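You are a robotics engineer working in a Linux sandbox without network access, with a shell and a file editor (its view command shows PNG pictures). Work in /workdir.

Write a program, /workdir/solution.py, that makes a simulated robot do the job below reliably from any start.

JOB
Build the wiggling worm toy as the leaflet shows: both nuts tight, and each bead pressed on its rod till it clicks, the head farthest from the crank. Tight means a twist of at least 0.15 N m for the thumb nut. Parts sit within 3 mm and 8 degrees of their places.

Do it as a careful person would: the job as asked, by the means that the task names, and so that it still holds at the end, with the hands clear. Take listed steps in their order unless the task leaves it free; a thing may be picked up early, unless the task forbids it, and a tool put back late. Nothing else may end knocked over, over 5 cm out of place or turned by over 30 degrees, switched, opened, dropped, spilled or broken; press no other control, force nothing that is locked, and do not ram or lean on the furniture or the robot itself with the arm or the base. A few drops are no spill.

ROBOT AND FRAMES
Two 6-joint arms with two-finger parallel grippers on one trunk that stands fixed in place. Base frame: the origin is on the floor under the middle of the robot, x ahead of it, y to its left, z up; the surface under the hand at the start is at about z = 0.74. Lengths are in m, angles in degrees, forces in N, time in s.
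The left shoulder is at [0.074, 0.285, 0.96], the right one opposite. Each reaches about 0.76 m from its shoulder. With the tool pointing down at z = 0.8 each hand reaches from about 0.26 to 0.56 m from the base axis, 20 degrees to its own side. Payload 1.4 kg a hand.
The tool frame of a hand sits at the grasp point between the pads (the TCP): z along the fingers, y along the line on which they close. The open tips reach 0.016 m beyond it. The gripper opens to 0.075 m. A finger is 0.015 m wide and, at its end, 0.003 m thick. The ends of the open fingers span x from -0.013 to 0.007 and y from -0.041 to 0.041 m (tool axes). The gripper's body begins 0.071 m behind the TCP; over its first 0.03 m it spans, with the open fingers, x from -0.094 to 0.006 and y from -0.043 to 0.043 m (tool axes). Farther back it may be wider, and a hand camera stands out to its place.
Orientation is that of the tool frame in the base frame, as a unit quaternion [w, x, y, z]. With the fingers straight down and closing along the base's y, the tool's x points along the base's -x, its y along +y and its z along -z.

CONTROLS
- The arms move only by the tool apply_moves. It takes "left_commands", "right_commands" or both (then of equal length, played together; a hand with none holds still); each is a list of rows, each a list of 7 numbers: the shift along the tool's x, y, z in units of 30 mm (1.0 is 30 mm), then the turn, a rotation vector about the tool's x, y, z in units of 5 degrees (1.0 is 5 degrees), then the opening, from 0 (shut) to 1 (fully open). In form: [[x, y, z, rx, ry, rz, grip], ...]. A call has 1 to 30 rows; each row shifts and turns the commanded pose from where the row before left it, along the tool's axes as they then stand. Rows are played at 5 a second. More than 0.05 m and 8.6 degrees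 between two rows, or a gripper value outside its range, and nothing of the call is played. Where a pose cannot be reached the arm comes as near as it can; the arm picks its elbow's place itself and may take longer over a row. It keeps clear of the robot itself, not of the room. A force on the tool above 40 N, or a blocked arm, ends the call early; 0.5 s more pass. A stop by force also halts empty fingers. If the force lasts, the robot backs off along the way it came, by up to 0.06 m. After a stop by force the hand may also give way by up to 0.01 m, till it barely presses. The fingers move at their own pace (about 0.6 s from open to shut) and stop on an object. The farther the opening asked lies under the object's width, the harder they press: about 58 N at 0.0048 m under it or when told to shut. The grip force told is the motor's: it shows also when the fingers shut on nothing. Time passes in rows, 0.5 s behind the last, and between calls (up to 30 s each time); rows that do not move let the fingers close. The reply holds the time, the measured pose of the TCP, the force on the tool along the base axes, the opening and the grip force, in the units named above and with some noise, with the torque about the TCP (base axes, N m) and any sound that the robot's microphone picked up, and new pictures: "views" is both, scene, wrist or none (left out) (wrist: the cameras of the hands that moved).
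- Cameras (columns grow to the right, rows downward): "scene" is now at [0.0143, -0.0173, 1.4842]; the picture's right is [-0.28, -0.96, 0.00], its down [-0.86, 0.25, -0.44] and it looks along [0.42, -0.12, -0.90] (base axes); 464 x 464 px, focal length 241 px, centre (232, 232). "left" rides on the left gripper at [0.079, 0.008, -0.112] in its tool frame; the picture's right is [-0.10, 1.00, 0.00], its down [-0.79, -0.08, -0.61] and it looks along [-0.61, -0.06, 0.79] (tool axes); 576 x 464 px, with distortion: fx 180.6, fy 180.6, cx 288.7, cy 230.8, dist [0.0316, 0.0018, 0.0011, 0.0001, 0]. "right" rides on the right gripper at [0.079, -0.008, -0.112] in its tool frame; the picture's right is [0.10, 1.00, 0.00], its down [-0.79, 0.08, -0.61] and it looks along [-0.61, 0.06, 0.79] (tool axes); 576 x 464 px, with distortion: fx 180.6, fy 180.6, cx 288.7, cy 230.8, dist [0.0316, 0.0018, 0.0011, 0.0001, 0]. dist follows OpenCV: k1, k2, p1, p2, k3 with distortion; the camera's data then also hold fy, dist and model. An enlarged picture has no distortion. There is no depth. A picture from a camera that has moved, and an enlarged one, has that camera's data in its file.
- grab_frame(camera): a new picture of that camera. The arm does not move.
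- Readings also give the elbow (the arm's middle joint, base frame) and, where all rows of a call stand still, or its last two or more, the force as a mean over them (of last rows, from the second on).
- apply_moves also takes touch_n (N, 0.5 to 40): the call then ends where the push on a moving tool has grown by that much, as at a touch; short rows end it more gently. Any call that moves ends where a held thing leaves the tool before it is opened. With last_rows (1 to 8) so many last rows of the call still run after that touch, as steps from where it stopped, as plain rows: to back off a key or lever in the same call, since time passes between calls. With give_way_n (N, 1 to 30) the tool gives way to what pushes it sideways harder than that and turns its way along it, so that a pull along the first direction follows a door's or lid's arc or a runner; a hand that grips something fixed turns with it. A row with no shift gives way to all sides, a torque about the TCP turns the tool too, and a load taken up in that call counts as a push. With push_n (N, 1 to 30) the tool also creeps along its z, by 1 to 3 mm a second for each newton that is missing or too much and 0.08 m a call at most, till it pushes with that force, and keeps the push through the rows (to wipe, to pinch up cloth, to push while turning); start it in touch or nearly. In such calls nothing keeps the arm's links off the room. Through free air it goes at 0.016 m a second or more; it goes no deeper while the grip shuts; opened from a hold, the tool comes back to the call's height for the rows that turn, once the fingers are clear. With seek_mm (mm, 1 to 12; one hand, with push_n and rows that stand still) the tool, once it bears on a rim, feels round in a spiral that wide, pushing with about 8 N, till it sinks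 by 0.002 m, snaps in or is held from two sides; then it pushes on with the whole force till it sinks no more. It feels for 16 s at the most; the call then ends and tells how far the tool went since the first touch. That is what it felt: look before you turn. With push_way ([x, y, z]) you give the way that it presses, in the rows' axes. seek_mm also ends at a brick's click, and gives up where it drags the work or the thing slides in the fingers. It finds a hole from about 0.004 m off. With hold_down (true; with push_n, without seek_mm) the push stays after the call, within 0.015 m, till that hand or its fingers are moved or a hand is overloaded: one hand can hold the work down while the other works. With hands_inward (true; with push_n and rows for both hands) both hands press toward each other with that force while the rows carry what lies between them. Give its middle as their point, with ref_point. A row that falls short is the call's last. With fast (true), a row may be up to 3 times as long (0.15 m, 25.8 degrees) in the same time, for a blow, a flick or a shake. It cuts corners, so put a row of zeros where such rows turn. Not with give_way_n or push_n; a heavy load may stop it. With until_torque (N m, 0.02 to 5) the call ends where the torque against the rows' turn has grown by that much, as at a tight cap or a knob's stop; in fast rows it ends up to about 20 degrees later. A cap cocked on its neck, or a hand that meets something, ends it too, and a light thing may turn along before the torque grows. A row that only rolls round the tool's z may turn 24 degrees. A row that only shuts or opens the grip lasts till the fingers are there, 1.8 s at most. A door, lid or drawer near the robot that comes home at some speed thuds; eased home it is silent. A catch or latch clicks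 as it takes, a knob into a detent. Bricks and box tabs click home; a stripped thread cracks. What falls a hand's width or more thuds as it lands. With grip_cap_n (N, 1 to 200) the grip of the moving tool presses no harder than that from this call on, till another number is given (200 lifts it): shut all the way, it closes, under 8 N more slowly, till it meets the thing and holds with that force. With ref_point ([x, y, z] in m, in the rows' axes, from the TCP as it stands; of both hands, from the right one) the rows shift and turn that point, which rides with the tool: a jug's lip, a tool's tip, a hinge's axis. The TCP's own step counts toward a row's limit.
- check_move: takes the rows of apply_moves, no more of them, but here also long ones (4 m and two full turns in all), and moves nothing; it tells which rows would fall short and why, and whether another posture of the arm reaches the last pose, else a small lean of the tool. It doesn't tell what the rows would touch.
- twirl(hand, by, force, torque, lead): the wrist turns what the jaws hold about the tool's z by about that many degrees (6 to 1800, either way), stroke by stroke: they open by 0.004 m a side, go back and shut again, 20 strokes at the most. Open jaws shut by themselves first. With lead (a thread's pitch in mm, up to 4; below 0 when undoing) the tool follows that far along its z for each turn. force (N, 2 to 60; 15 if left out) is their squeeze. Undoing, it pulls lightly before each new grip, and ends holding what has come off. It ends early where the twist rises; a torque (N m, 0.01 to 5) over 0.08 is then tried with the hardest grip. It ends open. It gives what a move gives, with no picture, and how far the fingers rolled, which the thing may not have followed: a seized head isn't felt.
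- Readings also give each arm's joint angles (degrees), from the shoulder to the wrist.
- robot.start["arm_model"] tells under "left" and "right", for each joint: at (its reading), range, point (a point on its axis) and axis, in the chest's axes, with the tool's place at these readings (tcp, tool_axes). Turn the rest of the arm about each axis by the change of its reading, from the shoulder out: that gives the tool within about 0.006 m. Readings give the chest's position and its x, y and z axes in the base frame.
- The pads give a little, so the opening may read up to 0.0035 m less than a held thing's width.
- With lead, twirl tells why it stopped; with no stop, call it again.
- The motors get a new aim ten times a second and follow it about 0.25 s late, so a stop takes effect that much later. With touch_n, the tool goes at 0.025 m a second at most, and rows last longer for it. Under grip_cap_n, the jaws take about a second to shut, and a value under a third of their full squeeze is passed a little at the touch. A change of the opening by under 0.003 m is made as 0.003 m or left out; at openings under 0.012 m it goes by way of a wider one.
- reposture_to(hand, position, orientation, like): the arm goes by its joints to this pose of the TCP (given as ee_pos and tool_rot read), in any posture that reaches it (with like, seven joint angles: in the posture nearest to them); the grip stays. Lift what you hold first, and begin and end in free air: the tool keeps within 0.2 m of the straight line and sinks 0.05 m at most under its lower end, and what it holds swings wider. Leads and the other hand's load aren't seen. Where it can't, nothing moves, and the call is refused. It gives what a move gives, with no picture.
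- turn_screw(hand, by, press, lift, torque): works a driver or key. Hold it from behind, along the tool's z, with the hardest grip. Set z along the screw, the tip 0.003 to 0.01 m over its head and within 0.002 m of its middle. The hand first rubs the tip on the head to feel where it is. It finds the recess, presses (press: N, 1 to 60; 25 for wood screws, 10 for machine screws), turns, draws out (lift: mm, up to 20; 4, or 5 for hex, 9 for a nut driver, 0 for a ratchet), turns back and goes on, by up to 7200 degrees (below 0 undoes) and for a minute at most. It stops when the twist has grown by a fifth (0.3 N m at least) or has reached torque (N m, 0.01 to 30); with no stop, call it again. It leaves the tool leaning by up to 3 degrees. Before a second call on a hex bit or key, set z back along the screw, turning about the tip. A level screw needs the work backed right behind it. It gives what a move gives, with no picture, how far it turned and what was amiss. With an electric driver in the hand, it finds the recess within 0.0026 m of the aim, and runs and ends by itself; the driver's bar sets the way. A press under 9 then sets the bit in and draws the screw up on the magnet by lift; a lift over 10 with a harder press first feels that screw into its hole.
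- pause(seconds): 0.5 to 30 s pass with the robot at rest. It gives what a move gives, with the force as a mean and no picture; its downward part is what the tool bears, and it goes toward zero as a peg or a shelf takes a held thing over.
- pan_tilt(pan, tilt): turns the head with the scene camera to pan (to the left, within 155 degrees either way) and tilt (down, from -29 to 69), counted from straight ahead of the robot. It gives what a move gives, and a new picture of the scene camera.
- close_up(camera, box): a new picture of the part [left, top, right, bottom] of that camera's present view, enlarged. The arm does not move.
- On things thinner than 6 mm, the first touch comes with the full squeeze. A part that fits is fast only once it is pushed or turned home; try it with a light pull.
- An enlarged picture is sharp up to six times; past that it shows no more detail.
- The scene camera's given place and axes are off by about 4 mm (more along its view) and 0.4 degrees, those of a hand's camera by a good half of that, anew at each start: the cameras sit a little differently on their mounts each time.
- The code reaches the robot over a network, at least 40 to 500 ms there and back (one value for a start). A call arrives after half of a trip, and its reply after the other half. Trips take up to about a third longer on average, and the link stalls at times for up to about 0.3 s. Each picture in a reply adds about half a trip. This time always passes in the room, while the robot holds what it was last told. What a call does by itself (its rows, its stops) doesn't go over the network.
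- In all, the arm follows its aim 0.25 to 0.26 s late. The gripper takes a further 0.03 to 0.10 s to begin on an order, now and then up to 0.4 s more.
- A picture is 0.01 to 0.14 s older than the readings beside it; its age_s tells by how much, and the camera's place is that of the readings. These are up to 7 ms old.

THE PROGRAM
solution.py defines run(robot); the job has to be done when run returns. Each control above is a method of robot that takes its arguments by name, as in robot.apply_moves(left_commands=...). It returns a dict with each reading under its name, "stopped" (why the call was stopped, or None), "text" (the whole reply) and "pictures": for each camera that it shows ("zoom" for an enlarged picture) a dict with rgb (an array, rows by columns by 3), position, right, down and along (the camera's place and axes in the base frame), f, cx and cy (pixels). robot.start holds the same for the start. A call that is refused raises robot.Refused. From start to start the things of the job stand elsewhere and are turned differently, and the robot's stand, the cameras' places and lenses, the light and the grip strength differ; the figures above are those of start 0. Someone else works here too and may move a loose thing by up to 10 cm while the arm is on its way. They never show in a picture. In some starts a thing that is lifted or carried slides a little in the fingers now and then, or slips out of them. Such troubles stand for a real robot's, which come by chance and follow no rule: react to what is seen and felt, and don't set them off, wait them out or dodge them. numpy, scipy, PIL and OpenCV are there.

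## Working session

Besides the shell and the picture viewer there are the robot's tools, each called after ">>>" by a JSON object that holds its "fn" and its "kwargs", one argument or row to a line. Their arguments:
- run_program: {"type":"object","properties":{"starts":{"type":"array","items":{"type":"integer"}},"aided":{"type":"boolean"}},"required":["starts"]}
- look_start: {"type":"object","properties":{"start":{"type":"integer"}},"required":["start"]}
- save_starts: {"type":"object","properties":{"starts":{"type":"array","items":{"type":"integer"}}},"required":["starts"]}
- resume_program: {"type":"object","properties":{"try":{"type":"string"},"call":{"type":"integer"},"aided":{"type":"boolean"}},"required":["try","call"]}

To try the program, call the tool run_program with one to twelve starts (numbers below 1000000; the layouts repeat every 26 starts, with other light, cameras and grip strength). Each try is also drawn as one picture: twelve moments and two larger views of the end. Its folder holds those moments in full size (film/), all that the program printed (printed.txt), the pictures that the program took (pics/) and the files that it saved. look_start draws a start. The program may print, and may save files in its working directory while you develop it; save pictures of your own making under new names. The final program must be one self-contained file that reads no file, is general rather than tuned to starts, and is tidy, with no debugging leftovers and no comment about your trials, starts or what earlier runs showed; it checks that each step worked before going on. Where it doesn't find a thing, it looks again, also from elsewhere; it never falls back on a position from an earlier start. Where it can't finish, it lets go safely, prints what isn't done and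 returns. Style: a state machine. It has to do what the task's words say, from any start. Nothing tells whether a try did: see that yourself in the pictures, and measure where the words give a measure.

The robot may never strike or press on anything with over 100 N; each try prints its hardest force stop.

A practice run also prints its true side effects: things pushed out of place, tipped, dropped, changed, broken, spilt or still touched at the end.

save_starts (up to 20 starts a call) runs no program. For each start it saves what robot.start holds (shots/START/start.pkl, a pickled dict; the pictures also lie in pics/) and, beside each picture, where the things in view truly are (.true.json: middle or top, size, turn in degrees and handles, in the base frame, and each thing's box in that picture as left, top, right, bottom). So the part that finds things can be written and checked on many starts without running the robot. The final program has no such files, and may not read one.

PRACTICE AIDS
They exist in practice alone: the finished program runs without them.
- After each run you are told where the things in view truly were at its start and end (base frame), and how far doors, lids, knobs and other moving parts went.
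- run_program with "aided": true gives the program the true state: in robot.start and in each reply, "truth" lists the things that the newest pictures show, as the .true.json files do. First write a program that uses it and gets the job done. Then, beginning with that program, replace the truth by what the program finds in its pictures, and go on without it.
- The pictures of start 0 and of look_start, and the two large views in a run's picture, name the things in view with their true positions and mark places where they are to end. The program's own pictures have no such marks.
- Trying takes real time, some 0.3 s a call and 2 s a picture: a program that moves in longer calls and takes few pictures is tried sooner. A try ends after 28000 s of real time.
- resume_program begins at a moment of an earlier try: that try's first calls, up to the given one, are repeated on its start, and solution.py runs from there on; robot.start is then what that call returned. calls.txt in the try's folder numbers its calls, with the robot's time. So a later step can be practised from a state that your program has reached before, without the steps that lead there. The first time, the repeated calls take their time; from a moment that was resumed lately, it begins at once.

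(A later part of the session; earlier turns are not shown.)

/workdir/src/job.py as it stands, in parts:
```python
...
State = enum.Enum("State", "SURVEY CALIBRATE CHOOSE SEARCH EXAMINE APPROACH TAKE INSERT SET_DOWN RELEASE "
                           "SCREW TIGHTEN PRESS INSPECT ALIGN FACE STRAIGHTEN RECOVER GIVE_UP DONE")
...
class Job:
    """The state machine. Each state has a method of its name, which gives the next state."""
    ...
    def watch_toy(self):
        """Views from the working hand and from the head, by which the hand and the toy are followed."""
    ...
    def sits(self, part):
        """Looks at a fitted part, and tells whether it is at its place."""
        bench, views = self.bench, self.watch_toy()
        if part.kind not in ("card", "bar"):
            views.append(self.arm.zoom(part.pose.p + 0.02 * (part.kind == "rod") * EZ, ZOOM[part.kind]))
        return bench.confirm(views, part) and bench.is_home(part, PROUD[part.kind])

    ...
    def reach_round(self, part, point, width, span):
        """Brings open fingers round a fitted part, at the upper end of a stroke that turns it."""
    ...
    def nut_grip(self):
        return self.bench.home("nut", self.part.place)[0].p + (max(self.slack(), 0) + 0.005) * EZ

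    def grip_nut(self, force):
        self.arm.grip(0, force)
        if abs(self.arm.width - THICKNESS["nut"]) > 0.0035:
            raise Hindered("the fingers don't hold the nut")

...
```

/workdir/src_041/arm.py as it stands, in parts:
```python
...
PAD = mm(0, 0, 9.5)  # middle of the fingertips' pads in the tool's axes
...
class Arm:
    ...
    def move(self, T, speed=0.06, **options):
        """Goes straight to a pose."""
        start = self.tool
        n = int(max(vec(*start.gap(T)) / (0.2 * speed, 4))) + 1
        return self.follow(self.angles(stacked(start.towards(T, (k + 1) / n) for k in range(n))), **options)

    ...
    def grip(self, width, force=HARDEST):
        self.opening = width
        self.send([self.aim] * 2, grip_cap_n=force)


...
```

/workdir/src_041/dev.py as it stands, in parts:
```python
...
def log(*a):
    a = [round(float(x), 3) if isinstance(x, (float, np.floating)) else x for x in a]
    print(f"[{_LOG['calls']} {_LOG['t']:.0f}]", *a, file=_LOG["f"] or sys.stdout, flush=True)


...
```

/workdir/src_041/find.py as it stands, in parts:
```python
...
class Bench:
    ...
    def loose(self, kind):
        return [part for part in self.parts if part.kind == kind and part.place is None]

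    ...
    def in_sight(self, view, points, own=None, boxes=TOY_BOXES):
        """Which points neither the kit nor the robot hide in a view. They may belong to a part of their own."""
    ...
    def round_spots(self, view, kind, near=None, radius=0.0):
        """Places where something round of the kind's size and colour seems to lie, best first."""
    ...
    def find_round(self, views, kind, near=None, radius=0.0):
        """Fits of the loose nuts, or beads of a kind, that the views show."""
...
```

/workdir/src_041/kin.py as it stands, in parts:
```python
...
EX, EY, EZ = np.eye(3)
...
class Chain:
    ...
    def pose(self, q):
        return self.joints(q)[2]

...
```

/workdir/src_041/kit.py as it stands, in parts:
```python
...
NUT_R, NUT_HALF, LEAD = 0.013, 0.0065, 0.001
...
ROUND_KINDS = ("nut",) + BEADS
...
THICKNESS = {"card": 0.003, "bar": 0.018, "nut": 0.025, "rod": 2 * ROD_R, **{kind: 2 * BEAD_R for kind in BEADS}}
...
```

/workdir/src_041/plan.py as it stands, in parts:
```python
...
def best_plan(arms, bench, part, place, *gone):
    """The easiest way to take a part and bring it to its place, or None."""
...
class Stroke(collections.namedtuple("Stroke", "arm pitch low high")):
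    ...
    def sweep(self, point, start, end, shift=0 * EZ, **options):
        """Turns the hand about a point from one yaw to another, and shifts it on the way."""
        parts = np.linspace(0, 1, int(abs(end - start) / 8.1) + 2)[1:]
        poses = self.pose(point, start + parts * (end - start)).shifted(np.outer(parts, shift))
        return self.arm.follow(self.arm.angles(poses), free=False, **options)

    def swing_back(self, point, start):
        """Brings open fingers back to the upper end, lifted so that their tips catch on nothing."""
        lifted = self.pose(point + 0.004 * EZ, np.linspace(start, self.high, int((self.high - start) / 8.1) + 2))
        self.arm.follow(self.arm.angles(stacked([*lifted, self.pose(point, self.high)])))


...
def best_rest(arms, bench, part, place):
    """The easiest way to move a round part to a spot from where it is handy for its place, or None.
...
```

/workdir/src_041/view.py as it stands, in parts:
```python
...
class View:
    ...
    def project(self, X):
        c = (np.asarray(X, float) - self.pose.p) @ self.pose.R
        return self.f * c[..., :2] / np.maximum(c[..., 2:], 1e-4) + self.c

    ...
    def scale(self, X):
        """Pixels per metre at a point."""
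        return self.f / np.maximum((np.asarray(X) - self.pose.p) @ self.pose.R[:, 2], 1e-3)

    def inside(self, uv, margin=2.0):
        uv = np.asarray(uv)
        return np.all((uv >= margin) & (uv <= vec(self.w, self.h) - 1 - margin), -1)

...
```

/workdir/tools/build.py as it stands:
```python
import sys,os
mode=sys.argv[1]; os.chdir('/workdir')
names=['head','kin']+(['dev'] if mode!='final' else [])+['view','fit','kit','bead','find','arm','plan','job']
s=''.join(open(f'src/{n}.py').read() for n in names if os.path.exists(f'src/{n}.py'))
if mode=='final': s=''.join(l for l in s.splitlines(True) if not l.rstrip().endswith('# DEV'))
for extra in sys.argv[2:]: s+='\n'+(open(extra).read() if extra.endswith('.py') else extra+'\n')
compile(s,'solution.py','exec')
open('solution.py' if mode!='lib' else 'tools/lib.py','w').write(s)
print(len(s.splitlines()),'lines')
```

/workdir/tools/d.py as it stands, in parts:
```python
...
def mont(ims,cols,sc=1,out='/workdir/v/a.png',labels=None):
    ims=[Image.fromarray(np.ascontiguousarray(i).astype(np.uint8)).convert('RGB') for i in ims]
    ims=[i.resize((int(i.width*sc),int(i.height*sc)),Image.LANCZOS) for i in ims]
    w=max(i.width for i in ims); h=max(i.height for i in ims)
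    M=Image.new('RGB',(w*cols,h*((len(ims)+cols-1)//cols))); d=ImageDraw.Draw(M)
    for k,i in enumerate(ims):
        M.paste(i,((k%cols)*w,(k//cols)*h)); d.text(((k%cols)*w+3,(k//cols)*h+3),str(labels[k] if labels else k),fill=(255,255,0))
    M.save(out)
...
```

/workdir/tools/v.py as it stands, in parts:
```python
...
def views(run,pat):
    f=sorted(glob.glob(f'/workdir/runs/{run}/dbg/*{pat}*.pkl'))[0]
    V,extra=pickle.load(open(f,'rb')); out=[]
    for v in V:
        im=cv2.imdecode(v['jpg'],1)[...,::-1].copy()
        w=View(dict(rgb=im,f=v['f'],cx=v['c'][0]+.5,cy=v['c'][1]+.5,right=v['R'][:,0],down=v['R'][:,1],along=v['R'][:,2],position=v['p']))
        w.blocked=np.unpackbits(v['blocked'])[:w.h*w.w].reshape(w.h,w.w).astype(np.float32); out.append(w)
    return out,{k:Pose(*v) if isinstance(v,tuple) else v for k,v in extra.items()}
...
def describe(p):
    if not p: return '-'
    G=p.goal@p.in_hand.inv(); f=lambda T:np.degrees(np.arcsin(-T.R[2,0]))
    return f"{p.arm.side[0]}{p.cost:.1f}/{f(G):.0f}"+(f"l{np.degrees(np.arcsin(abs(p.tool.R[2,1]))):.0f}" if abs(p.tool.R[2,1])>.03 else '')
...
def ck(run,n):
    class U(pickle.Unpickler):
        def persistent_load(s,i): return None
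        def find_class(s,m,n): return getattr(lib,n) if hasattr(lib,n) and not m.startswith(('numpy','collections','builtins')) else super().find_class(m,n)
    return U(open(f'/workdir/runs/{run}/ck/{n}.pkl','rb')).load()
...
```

```bash
cd /workdir; grep -v " look \|twist\|stroke\| toy bar\|placed\| miss " runs/041_start208/log.txt | sed -E 's/ +/ /g; s/^\[([0-9]+) [0-9]+\]/\1/' | cut -c1-130 | head -64 | tr '\n' ';'; echo; ls runs/041_start208/dbg | grep "sweep\|search" | head -16 | tr '\n' ' '; sed -n 250,358p src/find.py
```

```text
0 SURVEY ;10 find card [0.94];10 find rod [0.65 0.91 0.81 0.83 0.83 0.94 0.89 0.9 ];10 site [355.99 -66.88 749. ] -0.548 0.832 ['nut', 'grey'];10 CALIBRATE ;15 fingers left [-5.31 0.11 3.64] 0.618;26 fingers right [-2.01 -1.21 -0.83] 0.517;32 fingers right [-2. -1.22 -0.87] 0.419;38 fingers right [-2.01 -1.2 -0.8 ] 0.438;39 SEARCH ;41 toy frame [ 0.01 -0.03] -0.009 0.848 375;67 RISE 24 -1000.0;77 missing [];77 CHOOSE [('card', 0)];77 APPROACH ;77 plan left 1.68 at [99.56 -0.17 2.91] [ 42. 58. 59. 41. 73. -45.] pitch [22. 0.] ;81 seen card [-1.16 0.19 0.11] [ 0.14 2.27 -0.14] 0.628 203 sw -0.002;81 TAKE ;85 seen card [0.41 0.51 0.3 ] [ 0.09 -0.82 -0.03] 0.63 102 sw -0.001;89 gripped 2.3 [-0.13 0.9 -2.46] 58.1;93 in hand [-1.56 -0.15 0.69] [ 0.62 0.13 -0.14] [-0.39 -1.53 -0.69] 0.761 229 0.764;93 INSERT ;96 toy frame [ 0.12 -0.02] -0.059 0.9 369;97 in hand [ 0.1 -0.09 2.65] [-0.08 -0.08 0.04] [-0.03 0.07 -2.72] 0.822 213 0.835;101 hover [-0.45 0.35 23.28] [-0.79 0.35 22.88];107 toy frame [ 0.07 -0.1 ] -0.037 0.832 257;108 in hand [-0.19 0.03 0.51] [-0.06 0.18 -0.09] [ 0.09 -0.11 -0.55] 0.81 141 0.805;108 RELEASE ;112 toy frame [-0.08 0.04] 0.028 0.804 348;112 seen card [-0.08 -0.25 -0.71] [-0.09 -0.22 0.01] 0.792 206 sw 0.0;112 CHOOSE [('card',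 0)];112 CHOOSE [('bar', 0)];112 APPROACH ;113 plan right 2.499 at [-145.09 -0.13 9.46] [ 52. 22. 132. 19. 76. -37.] pitch [15.92 -5.51] ;117 seen bar [ 0.42 -0.27 -0.12] [-0.09 0.3 0.07] 0.923 348 sw 0.001;117 TAKE ;120 seen bar [-0.1 0.54 -0.38] [0. 0.47 0.08] 0.891 155 sw 0.001;122 gripped 31.5 [ 0.14 -0.4 0.87] 57.3;125 in hand [-0.75 0.12 -0.07] [ 0.27 -0.16 -0.2 ] [-0.1 0.82 0.03] 0.846 237 0.854;125 INSERT ;128 toy frame [-0.05 0. ] 0.038 0.87 288;129 in hand [0.2 0.01 0.16] [ 1.72 -0.09 0.05] [ 0.07 -0.19 -0.16] 0.893 449 0.893;133 hover [-0.37 -0.56 34.95] [-0.35 -0.56 35.6 ];139 toy frame [0. 0.03] 0.039 0.867 267;140 in hand [ 0.04 -0.04 -0.08] [0.16 0.1 0.05] [ 0.05 -0.05 0.08] 0.85 430 0.85;140 RELEASE ;144 toy frame [-0. 0.01] -0.068 0.625 325;144 seen bar [ 0.35 0.17 -0.17] [-0.07 -0.47 -0.01] 0.882 395 sw -0.0;144 CHOOSE [('bar', 0)];144 CHOOSE [('nut', 0)];144 APPROACH ;145 plan left 1.5 at [-82.96 -30.05 7.28] [ 64. 38. 104. 8. 88. -8.] pitch [23.99 -1.93] ;145 RISE 28 -1000.0;151 seen nut [-0.04 0.71 -0.05] [ 0.57 2.12 -0.63] 0.913 137 sw -0.374;151 TAKE ;156 gripped 24.3 [-0.75 -0.13 -0.91] 57.7;159 in hand [ 0.46 -0.17 0.55] [ 0.13 0.33 -0.01] [-0.28 0.39 -0.55] 0.98 100 0.98;159 INSERT ;163 in hand [-0.25 0.02 0.18] [ 0.03 -0. -0.48] [ 0.15 -0.58 -0.42] 0.942 97 0.925;167 hover [-0.95 0.46 17.58];172 in hand [-0.07 -0.01 0.07] [-0.04 0.25 0.4 ] [ 0.02 -0.15 -0.12] 0.971 100 0.961;172 RELEASE ;177 seen nut [ 0.01 -0.26 -0.01] [ 0. 0. -0.59] 0.939 168 sw 0.453;177 CHOOSE [('nut', 0)];
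0049_search.pkl 0052_sweep.pkl 0054_sweep.pkl 0056_sweep.pkl 0058_sweep.pkl 0060_sweep.pkl 0062_sweep.pkl 0064_sweep.pkl 0066_sweep.pkl 0071_sweep.pkl 0073_sweep.pkl 0075_sweep.pkl 0077_sweep.pkl 0327_search.pkl 0330_sweep.pkl 0332_sweep.pkl     def round_spots(self, view, kind, near=None, radius=0.0):
        """Places where something round of the kind's size and colour seems to lie, best first."""
        size, height = (NUT_R, NUT_HALF) if kind == "nut" else (BEAD_R, BEAD_FLAT)
        x, y = np.meshgrid(np.arange(-0.23, 0.32, 0.003), np.arange(-0.56, 0.45, 0.003))
        X = self.site @ np.c_[x.ravel(), y.ravel(), np.zeros(x.size)]
        if near is not None:
            X = X[np.linalg.norm((X - near)[:, :2], axis=1) < radius]
        X[:, 2] = self.floor_under(X, -0.006) + height
        mask = COLOURS[kind](view).astype(np.float32)
        X = X[view.inside(view.project(X), 5) & (view.scale(X) * size > 7)]
        X = X[view.sample(view.project(X), cv2.blur(mask, (15, 15))) > 0.4]
        X = X[self.in_sight(view, X + 0.004 * EZ)]
        X = X[self.room(*self.parts).clearance(np.c_[X + 0.009 * EZ, np.full(len(X), 0.009)][:, None]) > 0]
        u = np.cross(X - view.pose.p, view.pose.R[:, 1])
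        v = np.cross(X - view.pose.p, u)
        u, v = (size * a / np.linalg.norm(a, axis=1, keepdims=True) for a in (u, v))
        a = np.arange(16)[:, None] * np.pi / 8
        uv = view.project(X)
        spokes = (view.project(X + u) - uv)[:, None] * np.cos(a) + (view.project(X + v) - uv)[:, None] * np.sin(a)
        core, inner, outer = (uv[:, None] + k * spokes for k in (0.45, 0.78, 1.22))
        fill = (view.sample(core, mask).mean(1) + view.sample(inner, mask).mean(1)) / 2
        step = np.linalg.norm(np.sqrt(view.sample(inner) + 4) - np.sqrt(view.sample(outer) + 4), axis=2)
        rim = np.minimum(step / 1.6, 1).mean(1)
        spots = []
        for i in np.argsort(-(fill + rim - 0.5 * view.sample(outer, mask).mean(1))):
            if fill[i] > 0.68 and rim[i] > 0.7 and all(norm(X[i] - s) > 0.007 for s in spots):
                spots.append(X[i])
        return spots[:60]

    def resting_tilts(self, point, reach, tilt):
        """Ways for a flat part to lie at a point: level, or leaning over an edge of the mat."""
        p = self.site.inv() @ point
        ways = [np.eye(3)]
        for out, gap in ((-EX, p[0] - MAT[0][0]), (-EY, p[1] - MAT[0][1]), (EY, MAT[1][1] - p[1])):
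            if abs(gap) < reach:
                ways.append(turn(np.cross(EZ, self.site.R @ out), tilt))
        return ways

    def find_round(self, views, kind, near=None, radius=0.0):
        """Fits of the loose nuts, or beads of a kind, that the views show."""
        found, (share, count) = [], (0.66, 35) if kind == "grey" else (0.58, 25)
        for view in views:
            for spot in self.round_spots(view, kind, near, radius):
                if any(norm(spot - f.pose.p) < 0.02 for f in found):
                    continue
                guesses = [Pose(None, spot)]
                if kind == "nut":
                    edgewise = view.on_level(view.project(spot), MAT_Z + 0.0035)
                    guesses += [Pose(R, edgewise) for R in self.resting_tilts(spot, 0.02, 32)[1:]]
                shift = mm(5, 5, 2 if kind == "nut" else 0)
                fit = max((self.fit(views, kind, g, ROUGH[1:], shift, (5, 5, 15)) for g in guesses), key=lambda f: f.share)
                if fit.share > share and fit.count > count and all(norm(fit.pose.p - f.pose.p) > 0.02 for f in found):
                    found.append(fit)
        return found

    def find_bar(self, views):
        """Fits of the loose guide bar, found by its row of holes."""
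        holes = []
        for view in views:
            size = 2 * int(0.008 * view.scale(self.site.p)) + 1
            around = cv2.morphologyEx(view.val, cv2.MORPH_CLOSE, np.ones((size, size), np.uint8))
            brown = (COLOURS["bar"](view) & (view.val > 0.6 * around)).astype(np.float32)
            for X in view.on_level(blobs(view.val < 0.55 * around, size ** 2 / 14), MAT_Z + 2 * BAR_HALF[2]):
                rim = view.project(ring(X, EZ, 0.009, 16)[:, :3])
                if view.inside(rim).all() and view.sample(rim, brown).mean() > 0.9:
                    if all(norm(X - h) > 0.008 for h in holes):
                        holes.append(X)
        pattern, best = np.array(ROD_Y + list(STUD_Y)), (6.5, None)
        for a, b in itertools.combinations(holes, 2):
            for y in pattern if norm(b - a) > 0.11 else ():
                gaps = np.linalg.norm((a + np.outer(pattern - y, unit(b - a)))[:, None] - np.array(holes), axis=2)
                score = tukey(gaps.min(1), 0.008).sum()
                best = max(best, (score, (a - y * unit(b - a), unit(b - a))), key=lambda c: c[0])
        if best[1] is None:
            return []
        top, along = best[1]
        along *= np.sign(along @ self.site.R[:, 1])
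        level = np.c_[np.cross(along, EZ), along, EZ]
        guesses = []
        for R in self.resting_tilts(top, 0.025, 22):
            for drop in (0, 0.004, 0.009):
                p = views[0].on_level(views[0].project(top), top[2] - drop)
                guesses.append(Pose(R @ level, p - BAR_HALF[2] * R[:, 2]))
        fit = max((self.fit(views, "bar", g, ROUGH[2:]) for g in guesses), key=lambda f: f.share)
        return [fit] if fit.share > 0.5 else []

    def find(self, views, kind, near, radius):
        """Fits of the loose parts of a kind that the views show."""
        if kind == "bar":
            return self.find_bar(views)
        if kind == "card":
            start = self.site @ Pose(None, CARD_START)
            guesses = [start, *self.seek(views, kind, start, mm(1, 60, 0), (0, CARD_PLAY, 0))]
            fits = [max((self.fit(views, kind, guess, ROUGH[2:], mm(1, 4, 0.3), (0, 4, 0.5)) for guess in guesses),
                        key=lambda f: f.share)]
        elif kind == "rod":
            fits = [self.fit(views, kind, self.site @ Pose(None, hole + ROD_HALF * EZ), FINE, mm(1, 1, 0), (0.3, 0.3, 0))
                    for hole in RACK_HOLES]
        else:
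            return self.find_round(views, kind, near, radius)
        log("   find", kind, vec(*(f.share for f in fits)))  # DEV
        return [fit for fit in fits if fit.share > 0.35]

    def update(self, views, kinds, near=None, radius=0.0):
        """Adds the loose parts that the views show and that aren't known yet."""
        for kind in kinds:
            for fit in self.find(views, kind, near, radius):
                if all(norm(p - fit.pose.p) > 0.015 for p in [part.pose.p for part in self.parts] + self.empty_spots):
                    self.parts.append(Part(kind, fit.pose))
```

```bash
cd /workdir; grep -v " look \|twist\|stroke\| toy bar\|placed\| miss " runs/041_start208/log.txt | sed -E 's/ +/ /g; s/^\[([0-9]+) [0-9]+\]/\1/' | cut -c1-130 | awk '$1>=312' | head -22 | tr '\n' ';'; cd tools; python3 - <<'EOF'
from v import *
j=ck('041_start208',317); b=j.bench
for p in b.parts:
    if p.kind in ROUND_KINDS: print(p.kind,p.place,p.pose.p*1e3)
nut=b.loose('nut')[0]
for lee in (0,.0007,.0014,.0021,.0028):
    b.leeway=lee
    print(lee,describe(best_plan(j.arms,b,nut,1)),describe(best_rest(j.arms,b,nut,1)))
b.leeway=0; b.parts.remove(nut)
ims=[];labs=[]
for f in sorted(glob.glob('/workdir/runs/041_start208/dbg/*sweep*'))[:26]:
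    v=views('041_start208',os.path.basename(f)[:-4])[0][0]
    uv=v.project(nut.pose.p)
    if v.inside(uv[None],-30)[0]:
        print(os.path.basename(f),uv,v.pose.p*1e3,b.in_sight(v,nut.pose.p[None]+.004*EZ),v.scale(nut.pose.p)*NUT_R,len(b.round_spots(v,'nut')),[(f.share,f.count) for f in b.find_round([v],'nut')])
        ims.append(v.rgb[::-1,::-1].copy());labs.append(os.path.basename(f))
mont(ims[:4],4,.6,labels=labs[:4])
EOF
```

```text
317 seen nut [ 0.2 -0.58 -0.51] [0. 0. 0.25] 0.864 184 sw 0.213;317 CHOOSE [('nut', 1)];317 SEARCH ;345 RISE 24 -1000.0;355 missing ['nut'];355 CHOOSE [('nut', 1)];355 SEARCH ;383 RISE 28 -1000.0;392 missing ['nut'];392 CHOOSE [('nut', 1)];392 SEARCH ;420 RISE 24 -1000.0;429 missing ['nut'];429 CHOOSE [('nut', 1)];429 SEARCH ;457 RISE 28 -1000.0;466 missing ['nut'];466 CHOOSE [('nut', 1)];466 SEARCH ;494 RISE 24 -1000.0;503 missing ['nut'];503 CHOOSE [('nut', 1)];grey None [ 254.91 -272.98  761.5 ]
grey None [ 280.07 -163.25  761.5 ]
grey None [ 495.24 -337.41  761.5 ]
blue None [ 423.01 -367.66  761.5 ]
blue None [ 442.44 -227.95  761.5 ]
blue None [ 452.58 -414.14  752.5 ]
head None [ 337.97 -453.9   752.5 ]
grey None [ 180.72 -391.79  761.5 ]
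nut None [ 178.07 -259.32  755.96]
nut 0 [354.1   88.47 847.68]
0 - -
0.0007 r7.5/-20 r8.4/-20
0.0014 r7.2/-20 r8.0/-20
0.0021 r6.8/-22 r7.6/-20
0.0028 r6.4/-22 r7.1/-20
0052_sweep.pkl [358.89 210.85] [ 136.75 -310.12 1031.96] [False] 17.521902844750166 4 [(0.7586206896551724, 44)]
0054_sweep.pkl [364.85 211.52] [ 137.55 -311.   1030.63] [False] 17.63752689223497 4 [(0.8214285714285714, 46)]
0075_sweep.pkl [226.93 450.48] [ 196.93  140.22 1015.38] [False] 9.25222001214164 3 [(0.9466666666666667, 71)]
0077_sweep.pkl [227.64 328.9 ] [ 195.31  -30.82 1003.06] [ True] 13.128349006295817 5 [(0.9615384615384616, 75), (0.9066666666666666, 68)]
0330_sweep.pkl [362.25 207.89] [ 138.24 -311.3  1031.27] [False] 17.657525363636775 1 []
0332_sweep.pkl [363.94 210.15] [ 137.49 -311.16 1030.41] [False] 17.67027270932303 1 []
0353_sweep.pkl [-25.73 339.1 ] [ 128.44   70.04 1026.96] [False] 13.858953965006977 0 []
0355_sweep.pkl [139.8  263.02] [ 119.76  -78.49 1004.46] [False] 15.93221801749925 0 []
0368_sweep.pkl [359.66 211.34] [ 135.86 -309.71 1030.02] [False] 17.6308813700468 1 []
0370_sweep.pkl [366.15 212.37] [ 136.98 -311.55 1030.43] [False] 17.631503607540626 1 []
```

```bash
cd /workdir; awk '/SCREW/{s=1;n++} /CHOOSE/{s=0} n==1&&s&&(/toy bar/||/TIGHTEN/||/ stroke (left|right) \(/||/twist/){print}' runs/041_start209/log.txt | sed -E 's/ +/ /g; s/\[([0-9]+) [0-9]+\] toy bar/\1/; s/ [0-9.]+ [0-9]+$//; s/\[[0-9]+ [0-9]+\] twist/tw/; s/dragged.*hand [^ ]+//; s/ [0-9.]+ true None//' | tr '\n' ';' | cut -c1-4200
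```

```text
[144 167] stroke left (28, -90, 30);150 [-0.26 0.86] 0.031;157 [-0.88 2.51] 0.348;172 [-1.22 8.46] 0.302;187 [0.07 7.16] -0.338;202 [-1.26 5.54] 0.408;217 [0.28 6.26] -0.138;232 [-2.44 8.19] 0.698;239 [-0. 1.46] 0.098;246 [-0.14 0.06] -0.066;[248 416] TIGHTEN ;250 [0.05 0.03] -0.048;255 [ 0.13 -0.19] -0.122;258 [-0.09 0.02] 0.157;tw 27 0.103  [ 2.36 -1.5 7.34];260 [-0.05 0.05] -0.007;tw 24 0.094  [ 3.74 -2.14 7.44];262 [ 0.01 -0.02] -0.005;tw 21 0.027  [ 1.32 -1.47 7.45];264 [-0.01 -0.01] 0.0;tw 14 0.052  [ 3.22 -2.6 8.18];266 [-0.08 0.04] 0.016;tw 7 0.031  [ 3.99 -2.76 7.21];268 [-0.04 -0.01] 0.024;tw 0 0.098  [ 2.68 -1.98 6.99];270 [-0.07 0.03] -0.01;tw -7 0.049  [ 4.07 -3.02 7.26];272 [-0.05 -0.01] 0.013;tw -14 0.105  [ 2.9 -2.08 6.63];274 [-0.07 0.04] 0.001;tw -21 0.233  [ 1.08 -1.71 6.89];276 [-0.08 0.01] 0.012;tw -24 0.162  [ 3.64 -2.56 6.21];278 [-0.08 0.02] 0.022;tw -27 0.09  [ 3.56 -2.41 6.08];280 [-0.09 0.04] 0.017;tw -30 0.09  [ 2.94 -1.99 5.89];282 [-0.07 0.03] 0.011;tw -33 0.101  [ 0.62 -0.93 5.46];284 [-0.14 0.01] 0.001;tw -40 0.072  [-0.38 -0.27 4.29];286 [-0.05 0.02] 0.024;tw -47 0.123  [-0.33 -0.7 5.28];288 [-0.07 -0.01] -0.002;tw -50 0.152  [-0.23 -0.31 5.02];290 [-0.09 0.02] 0.01;tw -53 0.089  [ 1.25 -1.54 5.67];292 [ 0.02 -0.01] 0.0;tw -56 0.094  [-0.76 -0.48 6.28];294 [-0.06 0.02] 0.007;tw -59 0.15  [ 0.54 -1.3 5.33];296 [-0.03 0.01] -0.01;tw -62 0.179  [-2.17 0.02 6.28];298 [-0.03 -0. ] -0.001;tw -65 0.111  [-2.38 -0.24 6.42];300 [-0.09 0.02] 0.001;tw -68 0.217  [-1.03 -0.92 4.95];302 [-0.03 0.01] 0.001;tw -71 0.23  [-1.96 -0.14 6.62];304 [-0.06 0. ] -0.007;tw -74 0.196  [-1.07 -0.36 6.32];306 [-0.04 0.01] -0.002;tw -77 0.201  [-2.07 -0.07 6.37];308 [-0.05 0. ] -0.014;tw -80 0.213  [-2.64 0.25 6.39];310 [-0.07 0.03] 0.011;tw -83 0.25  [-1.72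 -0.52 5.37];312 [-0.05 0.01] -0.018;tw -86 0.185  [-2.63 -0.13 6.58];314 [-0.02 -0. ] -0.001;tw -89 0.229  [-1.44 -0.89 6.76];316 [-0.03 0.01] -0.0;tw -92 0.2  [-3.01 0. 6.95];320 [ 0. -0.12] -0.059;324 [-0.04 0.1 ] 0.028;331 [-0.03 -0.11] -0.003;334 [-0.1 0.11] -0.016;tw 27 0.359  [ 2.9 -3.44 7.86];336 [-6.57 0.2 ] -2.267;tw 24 0.274  [ 2.29 -2.74 7.56];341 [-0.07 -0.05] 0.036;
```

```bash
cd /workdir; ls runs/041_start209/ck | sort -n | head -5 | tr '\n' ' '; grep "fingers" runs/041_start209/log.txt | head -3; cat > exp/e42.py <<'EOF'


def _screw(self):
    bench, nut, width = self.bench, self.part, THICKNESS["nut"] + 0.011
    self.reach_round(nut, self.nut_grip(), width, 120)
    arm, stroke = self.arm, self.stroke
    self.sits(nut)
    arm.move(stroke.pose(self.nut_grip(), stroke.high), 0.04)

    def note(tag):
        p, f = self.nut_grip(), arm.force
        h = arm.tool @ PAD - p
        self.watch_toy()
        log("   NOTE", tag, "moved", (self.nut_grip() - p)[:2] * 1e3, "hand", h * 1e3, (arm.tool @ PAD - self.nut_grip()) * 1e3, "F", f, arm.width * 1e3)
    for k in range(6):
        note("start")
        self.grip_nut(6)
        note("grip")
        p = self.nut_grip()
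        if k < 3:
            stroke.sweep(p, stroke.high, stroke.low, until_torque=0.15)
            note("sweep")
        else:
            for a in range(stroke.high, stroke.low, -30):
                stroke.sweep(p, a, a - 30, until_torque=0.15)
                note(f"sweep{a - 30}")
        arm.grip(width)
        note("open")
        self.sits(nut)
        stroke.swing_back(self.nut_grip(), stroke.low)
    return State.DONE


Job.screw = _screw
EOF
python3 tools/build.py dev exp/e42.py 'RESUME=("041_start209",144)'
```

```text
31.pkl 65.pkl 97.pkl 144.pkl 342.pkl [15 21] fingers left [ 0.76  0.81 -0.14] 0.819
[26 42] fingers right [-1.34 -1.47  1.4 ] 0.69
[1215 1590] TROUBLE Hindered("something is in the fingers' way")
2715 lines
```

>>> {"fn": "resume_program", "kwargs": {
  "try": "041_start209",
  "call": 144
}}

```text
start 209: the program ran to its end; ended at 290 s after 125 calls; force stops 0; side effects: none; picture: runs/042_start209/film.png
truly, at the start (base frame, m): guide bar middle [0.364, -0.057, 0.758], turned 88.0 degrees; grass card middle [0.61, -0.113, 0.773], turned -90.0 degrees; push rod middle [0.42, 0.154, 0.791], turned -90.0 degrees; push rod middle [0.47, 0.154, 0.791], turned -90.0 degrees; push rod middle [0.52, 0.154, 0.791], turned -90.0 degrees; push rod middle [0.57, 0.154, 0.791], turned -90.0 degrees; push rod middle [0.42, 0.106, 0.791], turned -90.0 degrees; push rod middle [0.47, 0.106, 0.791], turned -90.0 degrees; push rod middle [0.52, 0.106, 0.791], turned -90.0 degrees; push rod middle [0.57, 0.106, 0.791], turned -90.0 degrees; thumb nut middle [0.428, -0.23, 0.755], turned -89.0 degrees; thumb nut middle [0.307, -0.227, 0.752], turned -8.0 degrees; head bead middle [0.607, -0.423, 0.762], turned 87.0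 degrees; body bead middle [0.421, -0.121, 0.762], turned -6.0 degrees; body bead middle [0.668, -0.415, 0.762], turned -148.0 degrees; body bead middle [0.406, -0.303, 0.762], turned -75.0 degrees
truly, at the end (base frame, m): guide bar middle [0.495, -0.096, 0.832], turned 95.0 degrees; grass card middle [0.463, -0.099, 0.784], turned -85.0 degrees; push rod middle [0.42, 0.154, 0.791], turned -90.0 degrees; push rod middle [0.47, 0.154, 0.791], turned -90.0 degrees; push rod middle [0.52, 0.154, 0.791], turned -90.0 degrees; push rod middle [0.57, 0.154, 0.791], turned -90.0 degrees; push rod middle [0.42, 0.106, 0.791], turned -90.0 degrees; push rod middle [0.47, 0.106, 0.791], turned -90.0 degrees; push rod middle [0.52, 0.106, 0.791], turned -90.0 degrees; push rod middle [0.57, 0.106, 0.791], turned -90.0 degrees; thumb nut middle [0.482, 0.05, 0.851], turned -73.0 degrees; thumb nut middle [0.307, -0.227, 0.752], turned -8.0 degrees; head bead middle [0.607, -0.423, 0.762], turned 87.0 degrees; body bead middle [0.421, -0.121, 0.762], turned -6.0 degrees; body bead middle [0.668, -0.415, 0.762], turned -148.0 degrees; body bead middle [0.406, -0.303, 0.762], turned -75.0 degrees
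```

```bash
cd /workdir; grep NOTE runs/042_*/log.txt | sed -E 's/ +/ /g; s/^\[[0-9]+ [0-9]+\] NOTE//' | cut -c1-130
```

```text
 start moved [-0.35 -0.03] hand [-1.9 0.46 -2.62] [ 3.85 4.92 -2.62] F [ 2.2 -1.4 -0.5] 36.2
 grip moved [-0.44 0.91] hand [ 5.25 4.65 -2.7 ] [ 5.43 3.13 -2.27] F [ 0.22 0.23 -0.06] 25.0
 sweep moved [-6.83 3.28] hand [-2.67 -0.13 -3.63] [-0.59 -8.48 -3.41] F [-2.7 0.6 -0.2] 25.0
 open moved [-0.02 0. ] hand [ 1.03 -9.11 -1.31] [ 0.78 -8.93 -1.07] F [-2.5 0.75 -0.81] 35.8
 start moved [2.13 0.34] hand [ 0.22 -1.86 2.17] [5.23 5.42 3.4 ] F [-1.8 0.4 0.1] 35.8
 grip moved [-0.06 0.55] hand [6.19 4.53 0.7 ] [5.9 3.96 0.76] F [0.25 0.03 0.72] 25.0
 sweep moved [-4.35 0.35] hand [ 2.67 -2.57 -0.7 ] [-0.58 -9.3 -1.06] F [-4.2 1.6 -0.3] 25.0
 open moved [-0.03 0.01] hand [-2.17 -7.36 -0.41] [-2.04 -6.88 -0.38] F [-3.13 1.01 -0.4 ] 35.8
 start moved [2.31 0.38] hand [ 1.37 1.55 -1.11] [ 5.71 7.69 -0.42] F [ 0. -0.1 0.1] 35.8
 grip moved [-0.48 1.03] hand [ 6.67 6.08 -1.01] [ 7.01 4.82 -1.01] F [-0.57 0.95 0.29] 24.6
 sweep moved [-9.46 1.45] hand [-3.27 -3.93 -1.22] [ -0.73 -10.36 -2.51] F [ 0.8 -1.5 0.3] 24.6
 open moved [-0.01 -0.03] hand [ -0.01 -10.07 -2.83] [ 0.18 -9.42 -2.76] F [ 0.06 -0.63 0.23] 35.5
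 start moved [0.97 0.21] hand [-1.34 -1.73 -0.79] [3.15 4.03 0.64] F [-2.1 1.8 -0.2] 35.5
 grip moved [-0.72 0.56] hand [ 3.58 3.57 -0.6 ] [ 4.01 2.87 -0.62] F [-1.47 1.87 -0.12] 24.6
 sweep0 moved [-3.1 -0.22] hand [ 3.97 0.8 -1.03] [ 6.03 0.11 -2.26] F [ 2.2 -2.7 -0.4] 24.6
 sweep-30 moved [-0.5 0.13] hand [ 6.1 -2.16 -2.46] [ 5.29 -3.46 -2.4 ] F [ 2.7 -2.9 0.7] 24.6
 sweep-60 moved [-1.64 1.75] hand [ 1.78 -3.63 -3.19] [ 2.74 -5.85 -2.48] F [-3.4 0.1 -3. ] 24.6
 sweep-90 moved [2.59 0.96] hand [ 2.91 -5.03 -2.15] [-0.64 -6.56 -2.51] F [-1.5 -0.2 0. ] 25.0
 open moved [0. 0.01] hand [ 0.84 -4.15 -1.42] [ 0.98 -3.52 -1.23] F [-3.92 1.26 -0.7 ] 35.8
 start moved [0.73 0.14] hand [1.07 0.31 0.03] [4.01 4.87 1.15] F [0.5 0.5 0.3] 35.8
 grip moved [-1.02 0.92] hand [4.22 4.43 0.01] [4.79 3.45 0.42] F [-2.4 2.53 -0.04] 25.0
 sweep0 moved [-1.72 -0.08] hand [6.09 0.8 0.11] [ 6.78 0.07 -0.94] F [ 2.8 -2.8 0.8] 25.0
 sweep-30 moved [-0.9 0.11] hand [ 6.58 -2.51 -1.64] [ 5.92 -3.73 -1.06] F [ 2.6 -1.6 0.9] 25.0
 sweep-60 moved [-1.4 0.57] hand [ 2.94 -4.7 -1.71] [ 3.16 -6.29 -1.19] F [-0.7 -0.2 -0.2] 25.0
 sweep-90 moved [0.14 0.44] hand [-0.21 -6.2 -1. ] [-0.7 -7.12 -1.3 ] F [-5.2 0.6 0.6] 25.0
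 open moved [0.02 0.01] hand [ 1.54 -4.13 -0.59] [ 1.76 -3.19 -0.46] F [-5.18 1.4 -0.62] 35.8
 start moved [ 0.03 -0.07] hand [-1.09 1.79 -1.15] [ 1.4 5.54 -1.81] F [ 4.8 -2.8 -0.5] 35.8
 grip moved [-0.91 1.44] hand [ 2.44 3.89 -1.72] [ 2.68 2.17 -1.45] F [-0.18 0.36 -0.21] 25.0
 sweep0 moved [-2.26 0.01] hand [ 2.72 -0.32 -1.52] [ 3.96 -0.03 -1.96] F [ 6.1 -4.8 -1.6] 25.0
 sweep-30 moved [-0.05 0.07] hand [ 4.5 -1. -2.56] [ 3.38 -2.25 -2.02] F [ 2.6 -2.1 -0.3] 25.0
 sweep-60 moved [-1.12 0.17] hand [ 1.21 -2.79 -2.7 ] [ 1.67 -3.56 -2.1 ] F [-2.6 0.3 -0.6] 25.0
 sweep-90 moved [0.33 0.09] hand [ 0.06 -3.63 -2. ] [-0.62 -3.99 -2.18] F [-2.9 0.3 -2.2] 25.0
 open moved [-0.02 0.01] hand [-0.22 -4.02 -2.11] [-0.02 -3.2 -2.38] F [-1.21 0.11 -1.08] 35.8
```

```bash
cd /workdir; ls runs/041_start209/pics | sed -n 100,108p; ls runs/041_start209/pics | wc -l; cat runs/041_start209/pics/$(ls runs/041_start209/pics | grep json | sed -n 60p); echo; sed -n 148,152p runs/041_start209/calls.txt | cut -c1-200; ls runs/041_start209/dbg | grep toy | head -8; sed -n '/^class Chain/,$p' src/kin.py; sed -n '/^class Head/,$p' src/arm.py
```

```text
1004_zoom.png
1005_zoom.json
1005_zoom.png
1007_zoom.json
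1007_zoom.png
1012_zoom.json
1012_zoom.png
1013_zoom.json
1013_zoom.png
1326
{"position": [0.4615, -0.1933, 1.0468], "right": [-0.9793, 0.1078, -0.1715], "down": [-0.0107, 0.818, 0.5751], "along": [0.2024, 0.5649, -0.7999], "f": 328.7, "cx": 288.8, "cy": 393.4, "age_s": 0.019}
148 183.2 s apply_moves
149 183.4 s close_up
150 183.6 s close_up
151 183.9 s close_up
152 186.1 s apply_moves
0049_toy.pkl
0060_toy.pkl
0065_toy.pkl
0081_toy.pkl
0092_toy.pkl
0097_toy.pkl
0113_toy.pkl
0130_toy.pkl
class Chain:
    """One arm's joints; angles are in degrees, without the robot's idle third reading."""
    UPPER, FORE, DROP, OUT, MOTOR = 0.264, vec(0.245, 0, 0.060), 0.074, 0.020, 0.068
    TOOL = vec(0.044, 0, 0.1663)
    LOW = vec(-148, -20, 24, -88, 2, -118)
    HIGH = vec(173, 118, 175, 88, 178, 118)
    ZERO = vec(0, 0, 90, 90, 90, 0)

    def __init__(self, side):
        self.sign = -1.0 if side == "left" else 1.0
        self.base = vec(0.06, -0.3 * self.sign, 0.96)
        self.axes = [self.sign * EZ, EY, EY, EY, -self.sign * EX, -self.sign * EZ]
        self.links = [self.OUT * EX, self.UPPER * EZ, self.FORE, -self.DROP * EZ, 0 * EZ, DOWN @ self.TOOL]

    def joints(self, q):
        """Points and axes of the joints, and the tool's pose."""
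        R, p, points, axes = np.eye(3), self.base + 0 * q[..., :3], [], []
        for axis, link, a in zip(self.axes, self.links, np.radians(q - self.ZERO).T):
            R = R @ rot(a[..., None] * axis)
            points.append(p)
            axes.append(R @ axis)
            p = p + R @ link
        return np.stack(points, -2), np.stack(axes, -2), Pose(R @ DOWN, p)

    def pose(self, q):
        return self.joints(q)[2]

    def jacobian(self, q):
        points, axes, tool = self.joints(q)
        return np.vstack([np.cross(axes, tool.p - points).T, axes.T])

    def solve(self, T):
        """Joint angles for a pose, and by how much (m) the arm is short of full stretch."""
        x, y, z = (T.p - T.R @ self.TOOL - self.base).T
        a1 = np.arctan2(y, x)
        hand = (T.R @ DOWN).T
        ahead, left = (np.cos(a) * hand[:, 0] + np.sin(a) * hand[:, 1] for a in (a1, a1 + np.pi / 2))
        pitch = np.arctan2(ahead[2], hand[2, 2])
        a5, a6 = -np.arcsin(np.clip(left[2], -1, 1)), np.arctan2(left[0], left[1])
        r, z = np.hypot(x, y) - self.OUT + self.DROP * np.sin(pitch), z + self.DROP * np.cos(pitch)
        d, fore = np.hypot(r, z), norm(self.FORE)
        bend = np.arccos(np.clip((d * d - self.UPPER ** 2 - fore ** 2) / (2 * self.UPPER * fore), -1, 1))
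        a2 = np.arctan2(r, z) - np.arctan2(fore * np.sin(bend), self.UPPER + fore * np.cos(bend))
        a3 = bend - np.arctan2(self.FORE[0], self.FORE[2])
        s = self.sign
        return np.degrees([s * a1, a2, a3, pitch - a2 - a3, -s * a5, -s * a6]).T + self.ZERO, self.UPPER + fore - d

    def forearm(self, q):
        """Balls (x, y, z, radius) that fill the lower half of the forearm and the motor that stands out of the wrist."""
        a1, a2, a3, a4 = np.radians(q - self.ZERO).T[:4]
        elbow = self.OUT + 1j * self.UPPER * np.exp(-1j * a2)
        fore = complex(*self.FORE[::2]) * np.exp(-1j * (a2 + a3))
        motor = complex(self.MOTOR, -self.DROP) * np.exp(-1j * (a2 + a3 + a4))
        spots = elbow + np.array([0.6 * fore, 0.8 * fore, fore, fore + 0.5 * motor, fore + motor])
        balls = [spots.real * np.cos(a1), self.sign * spots.real * np.sin(a1), spots.imag, 0 * spots.imag]
        return np.transpose(balls) + np.r_[self.base, 0.042]
class Head:
    """The scene camera. Its pose is corrected by the mat's grid."""

    def __init__(self, robot, arms):
        self.robot, self.arms, self.camera, self.pose = robot, arms, Camera(robot, "scene"), None

    def turn(self, pan, tilt):
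        self.pose = View(self.robot.pan_tilt(pan=float(pan), tilt=float(tilt))["pictures"]["scene"]).told

    def zoom(self, point, size):
        way = self.pose.inv() @ point
        return self.place(self.camera.view(way, self.camera.first.h * way[2] / size))

    def locate(self, views, mat):
        """Fits the camera to the mat's grid, sharing the mismatch between the two. Gives the mat's pose, or None."""
        found = fit_grid(views, mat, self.pose, 0.01, 0.5)
        if found is None:
            return None
        shift, along = self.pose.p - found[0].p, found[0].R[:, 2]
        shift = (shift - 0.8 * along * shift[2] / along[2]) * (1, 1, 0)
        self.pose = found[0].shifted(shift)
        for view in views:
            self.place(view)
        return mat.shifted(shift)

    def follow_mat(self, view):
        """All places are reckoned from the mat: where a view shows that it has slid, the robot counts as moved."""
        mat = self.arms[0].mat
        found = fit_grid([view], mat, self.pose, 0.008, 1.0)
        if found is None:
            return
        (pose, info), ways = found, np.c_[np.eye(6, 2), np.r_[np.cross(EZ, self.pose.p - mat.p), EZ]]
        seen = np.r_[pose.p - self.pose.p, rotvec(pose.R @ self.pose.R.T)]
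        x, y, yaw = np.linalg.solve(ways.T @ info @ ways, ways.T @ info @ seen)
        if 0.0007 < np.hypot(x, y) + 0.15 * abs(yaw) < 0.025:
            log("   MAT", x * 1e3, y * 1e3, np.degrees(yaw), vec(*fit_grid.last))  # DEV
            shift = Pose().turned(rot(yaw * EZ), mat.p).shifted(vec(x, y, 0))
            view.pose = self.pose = shift @ self.pose
            for arm in self.arms:
                arm.shift_base(shift)

    def place(self, view):
        """Gives a view the camera's pose and marks what the arms hide in it."""
        view.pose = self.pose
        view.blocked[:] = 0
        balls = np.vstack([arm.bulk() for arm in self.arms])
        balls = balls[(self.pose.inv() @ balls[:, :3])[:, 2] > 0.1]
        for (u, v), r in zip(view.project(balls[:, :3]), view.scale(balls[:, :3]) * (balls[:, 3] + 0.003)):
            cv2.circle(view.blocked, (int(u), int(v)), int(r), 1.0, -1)
        return view
```

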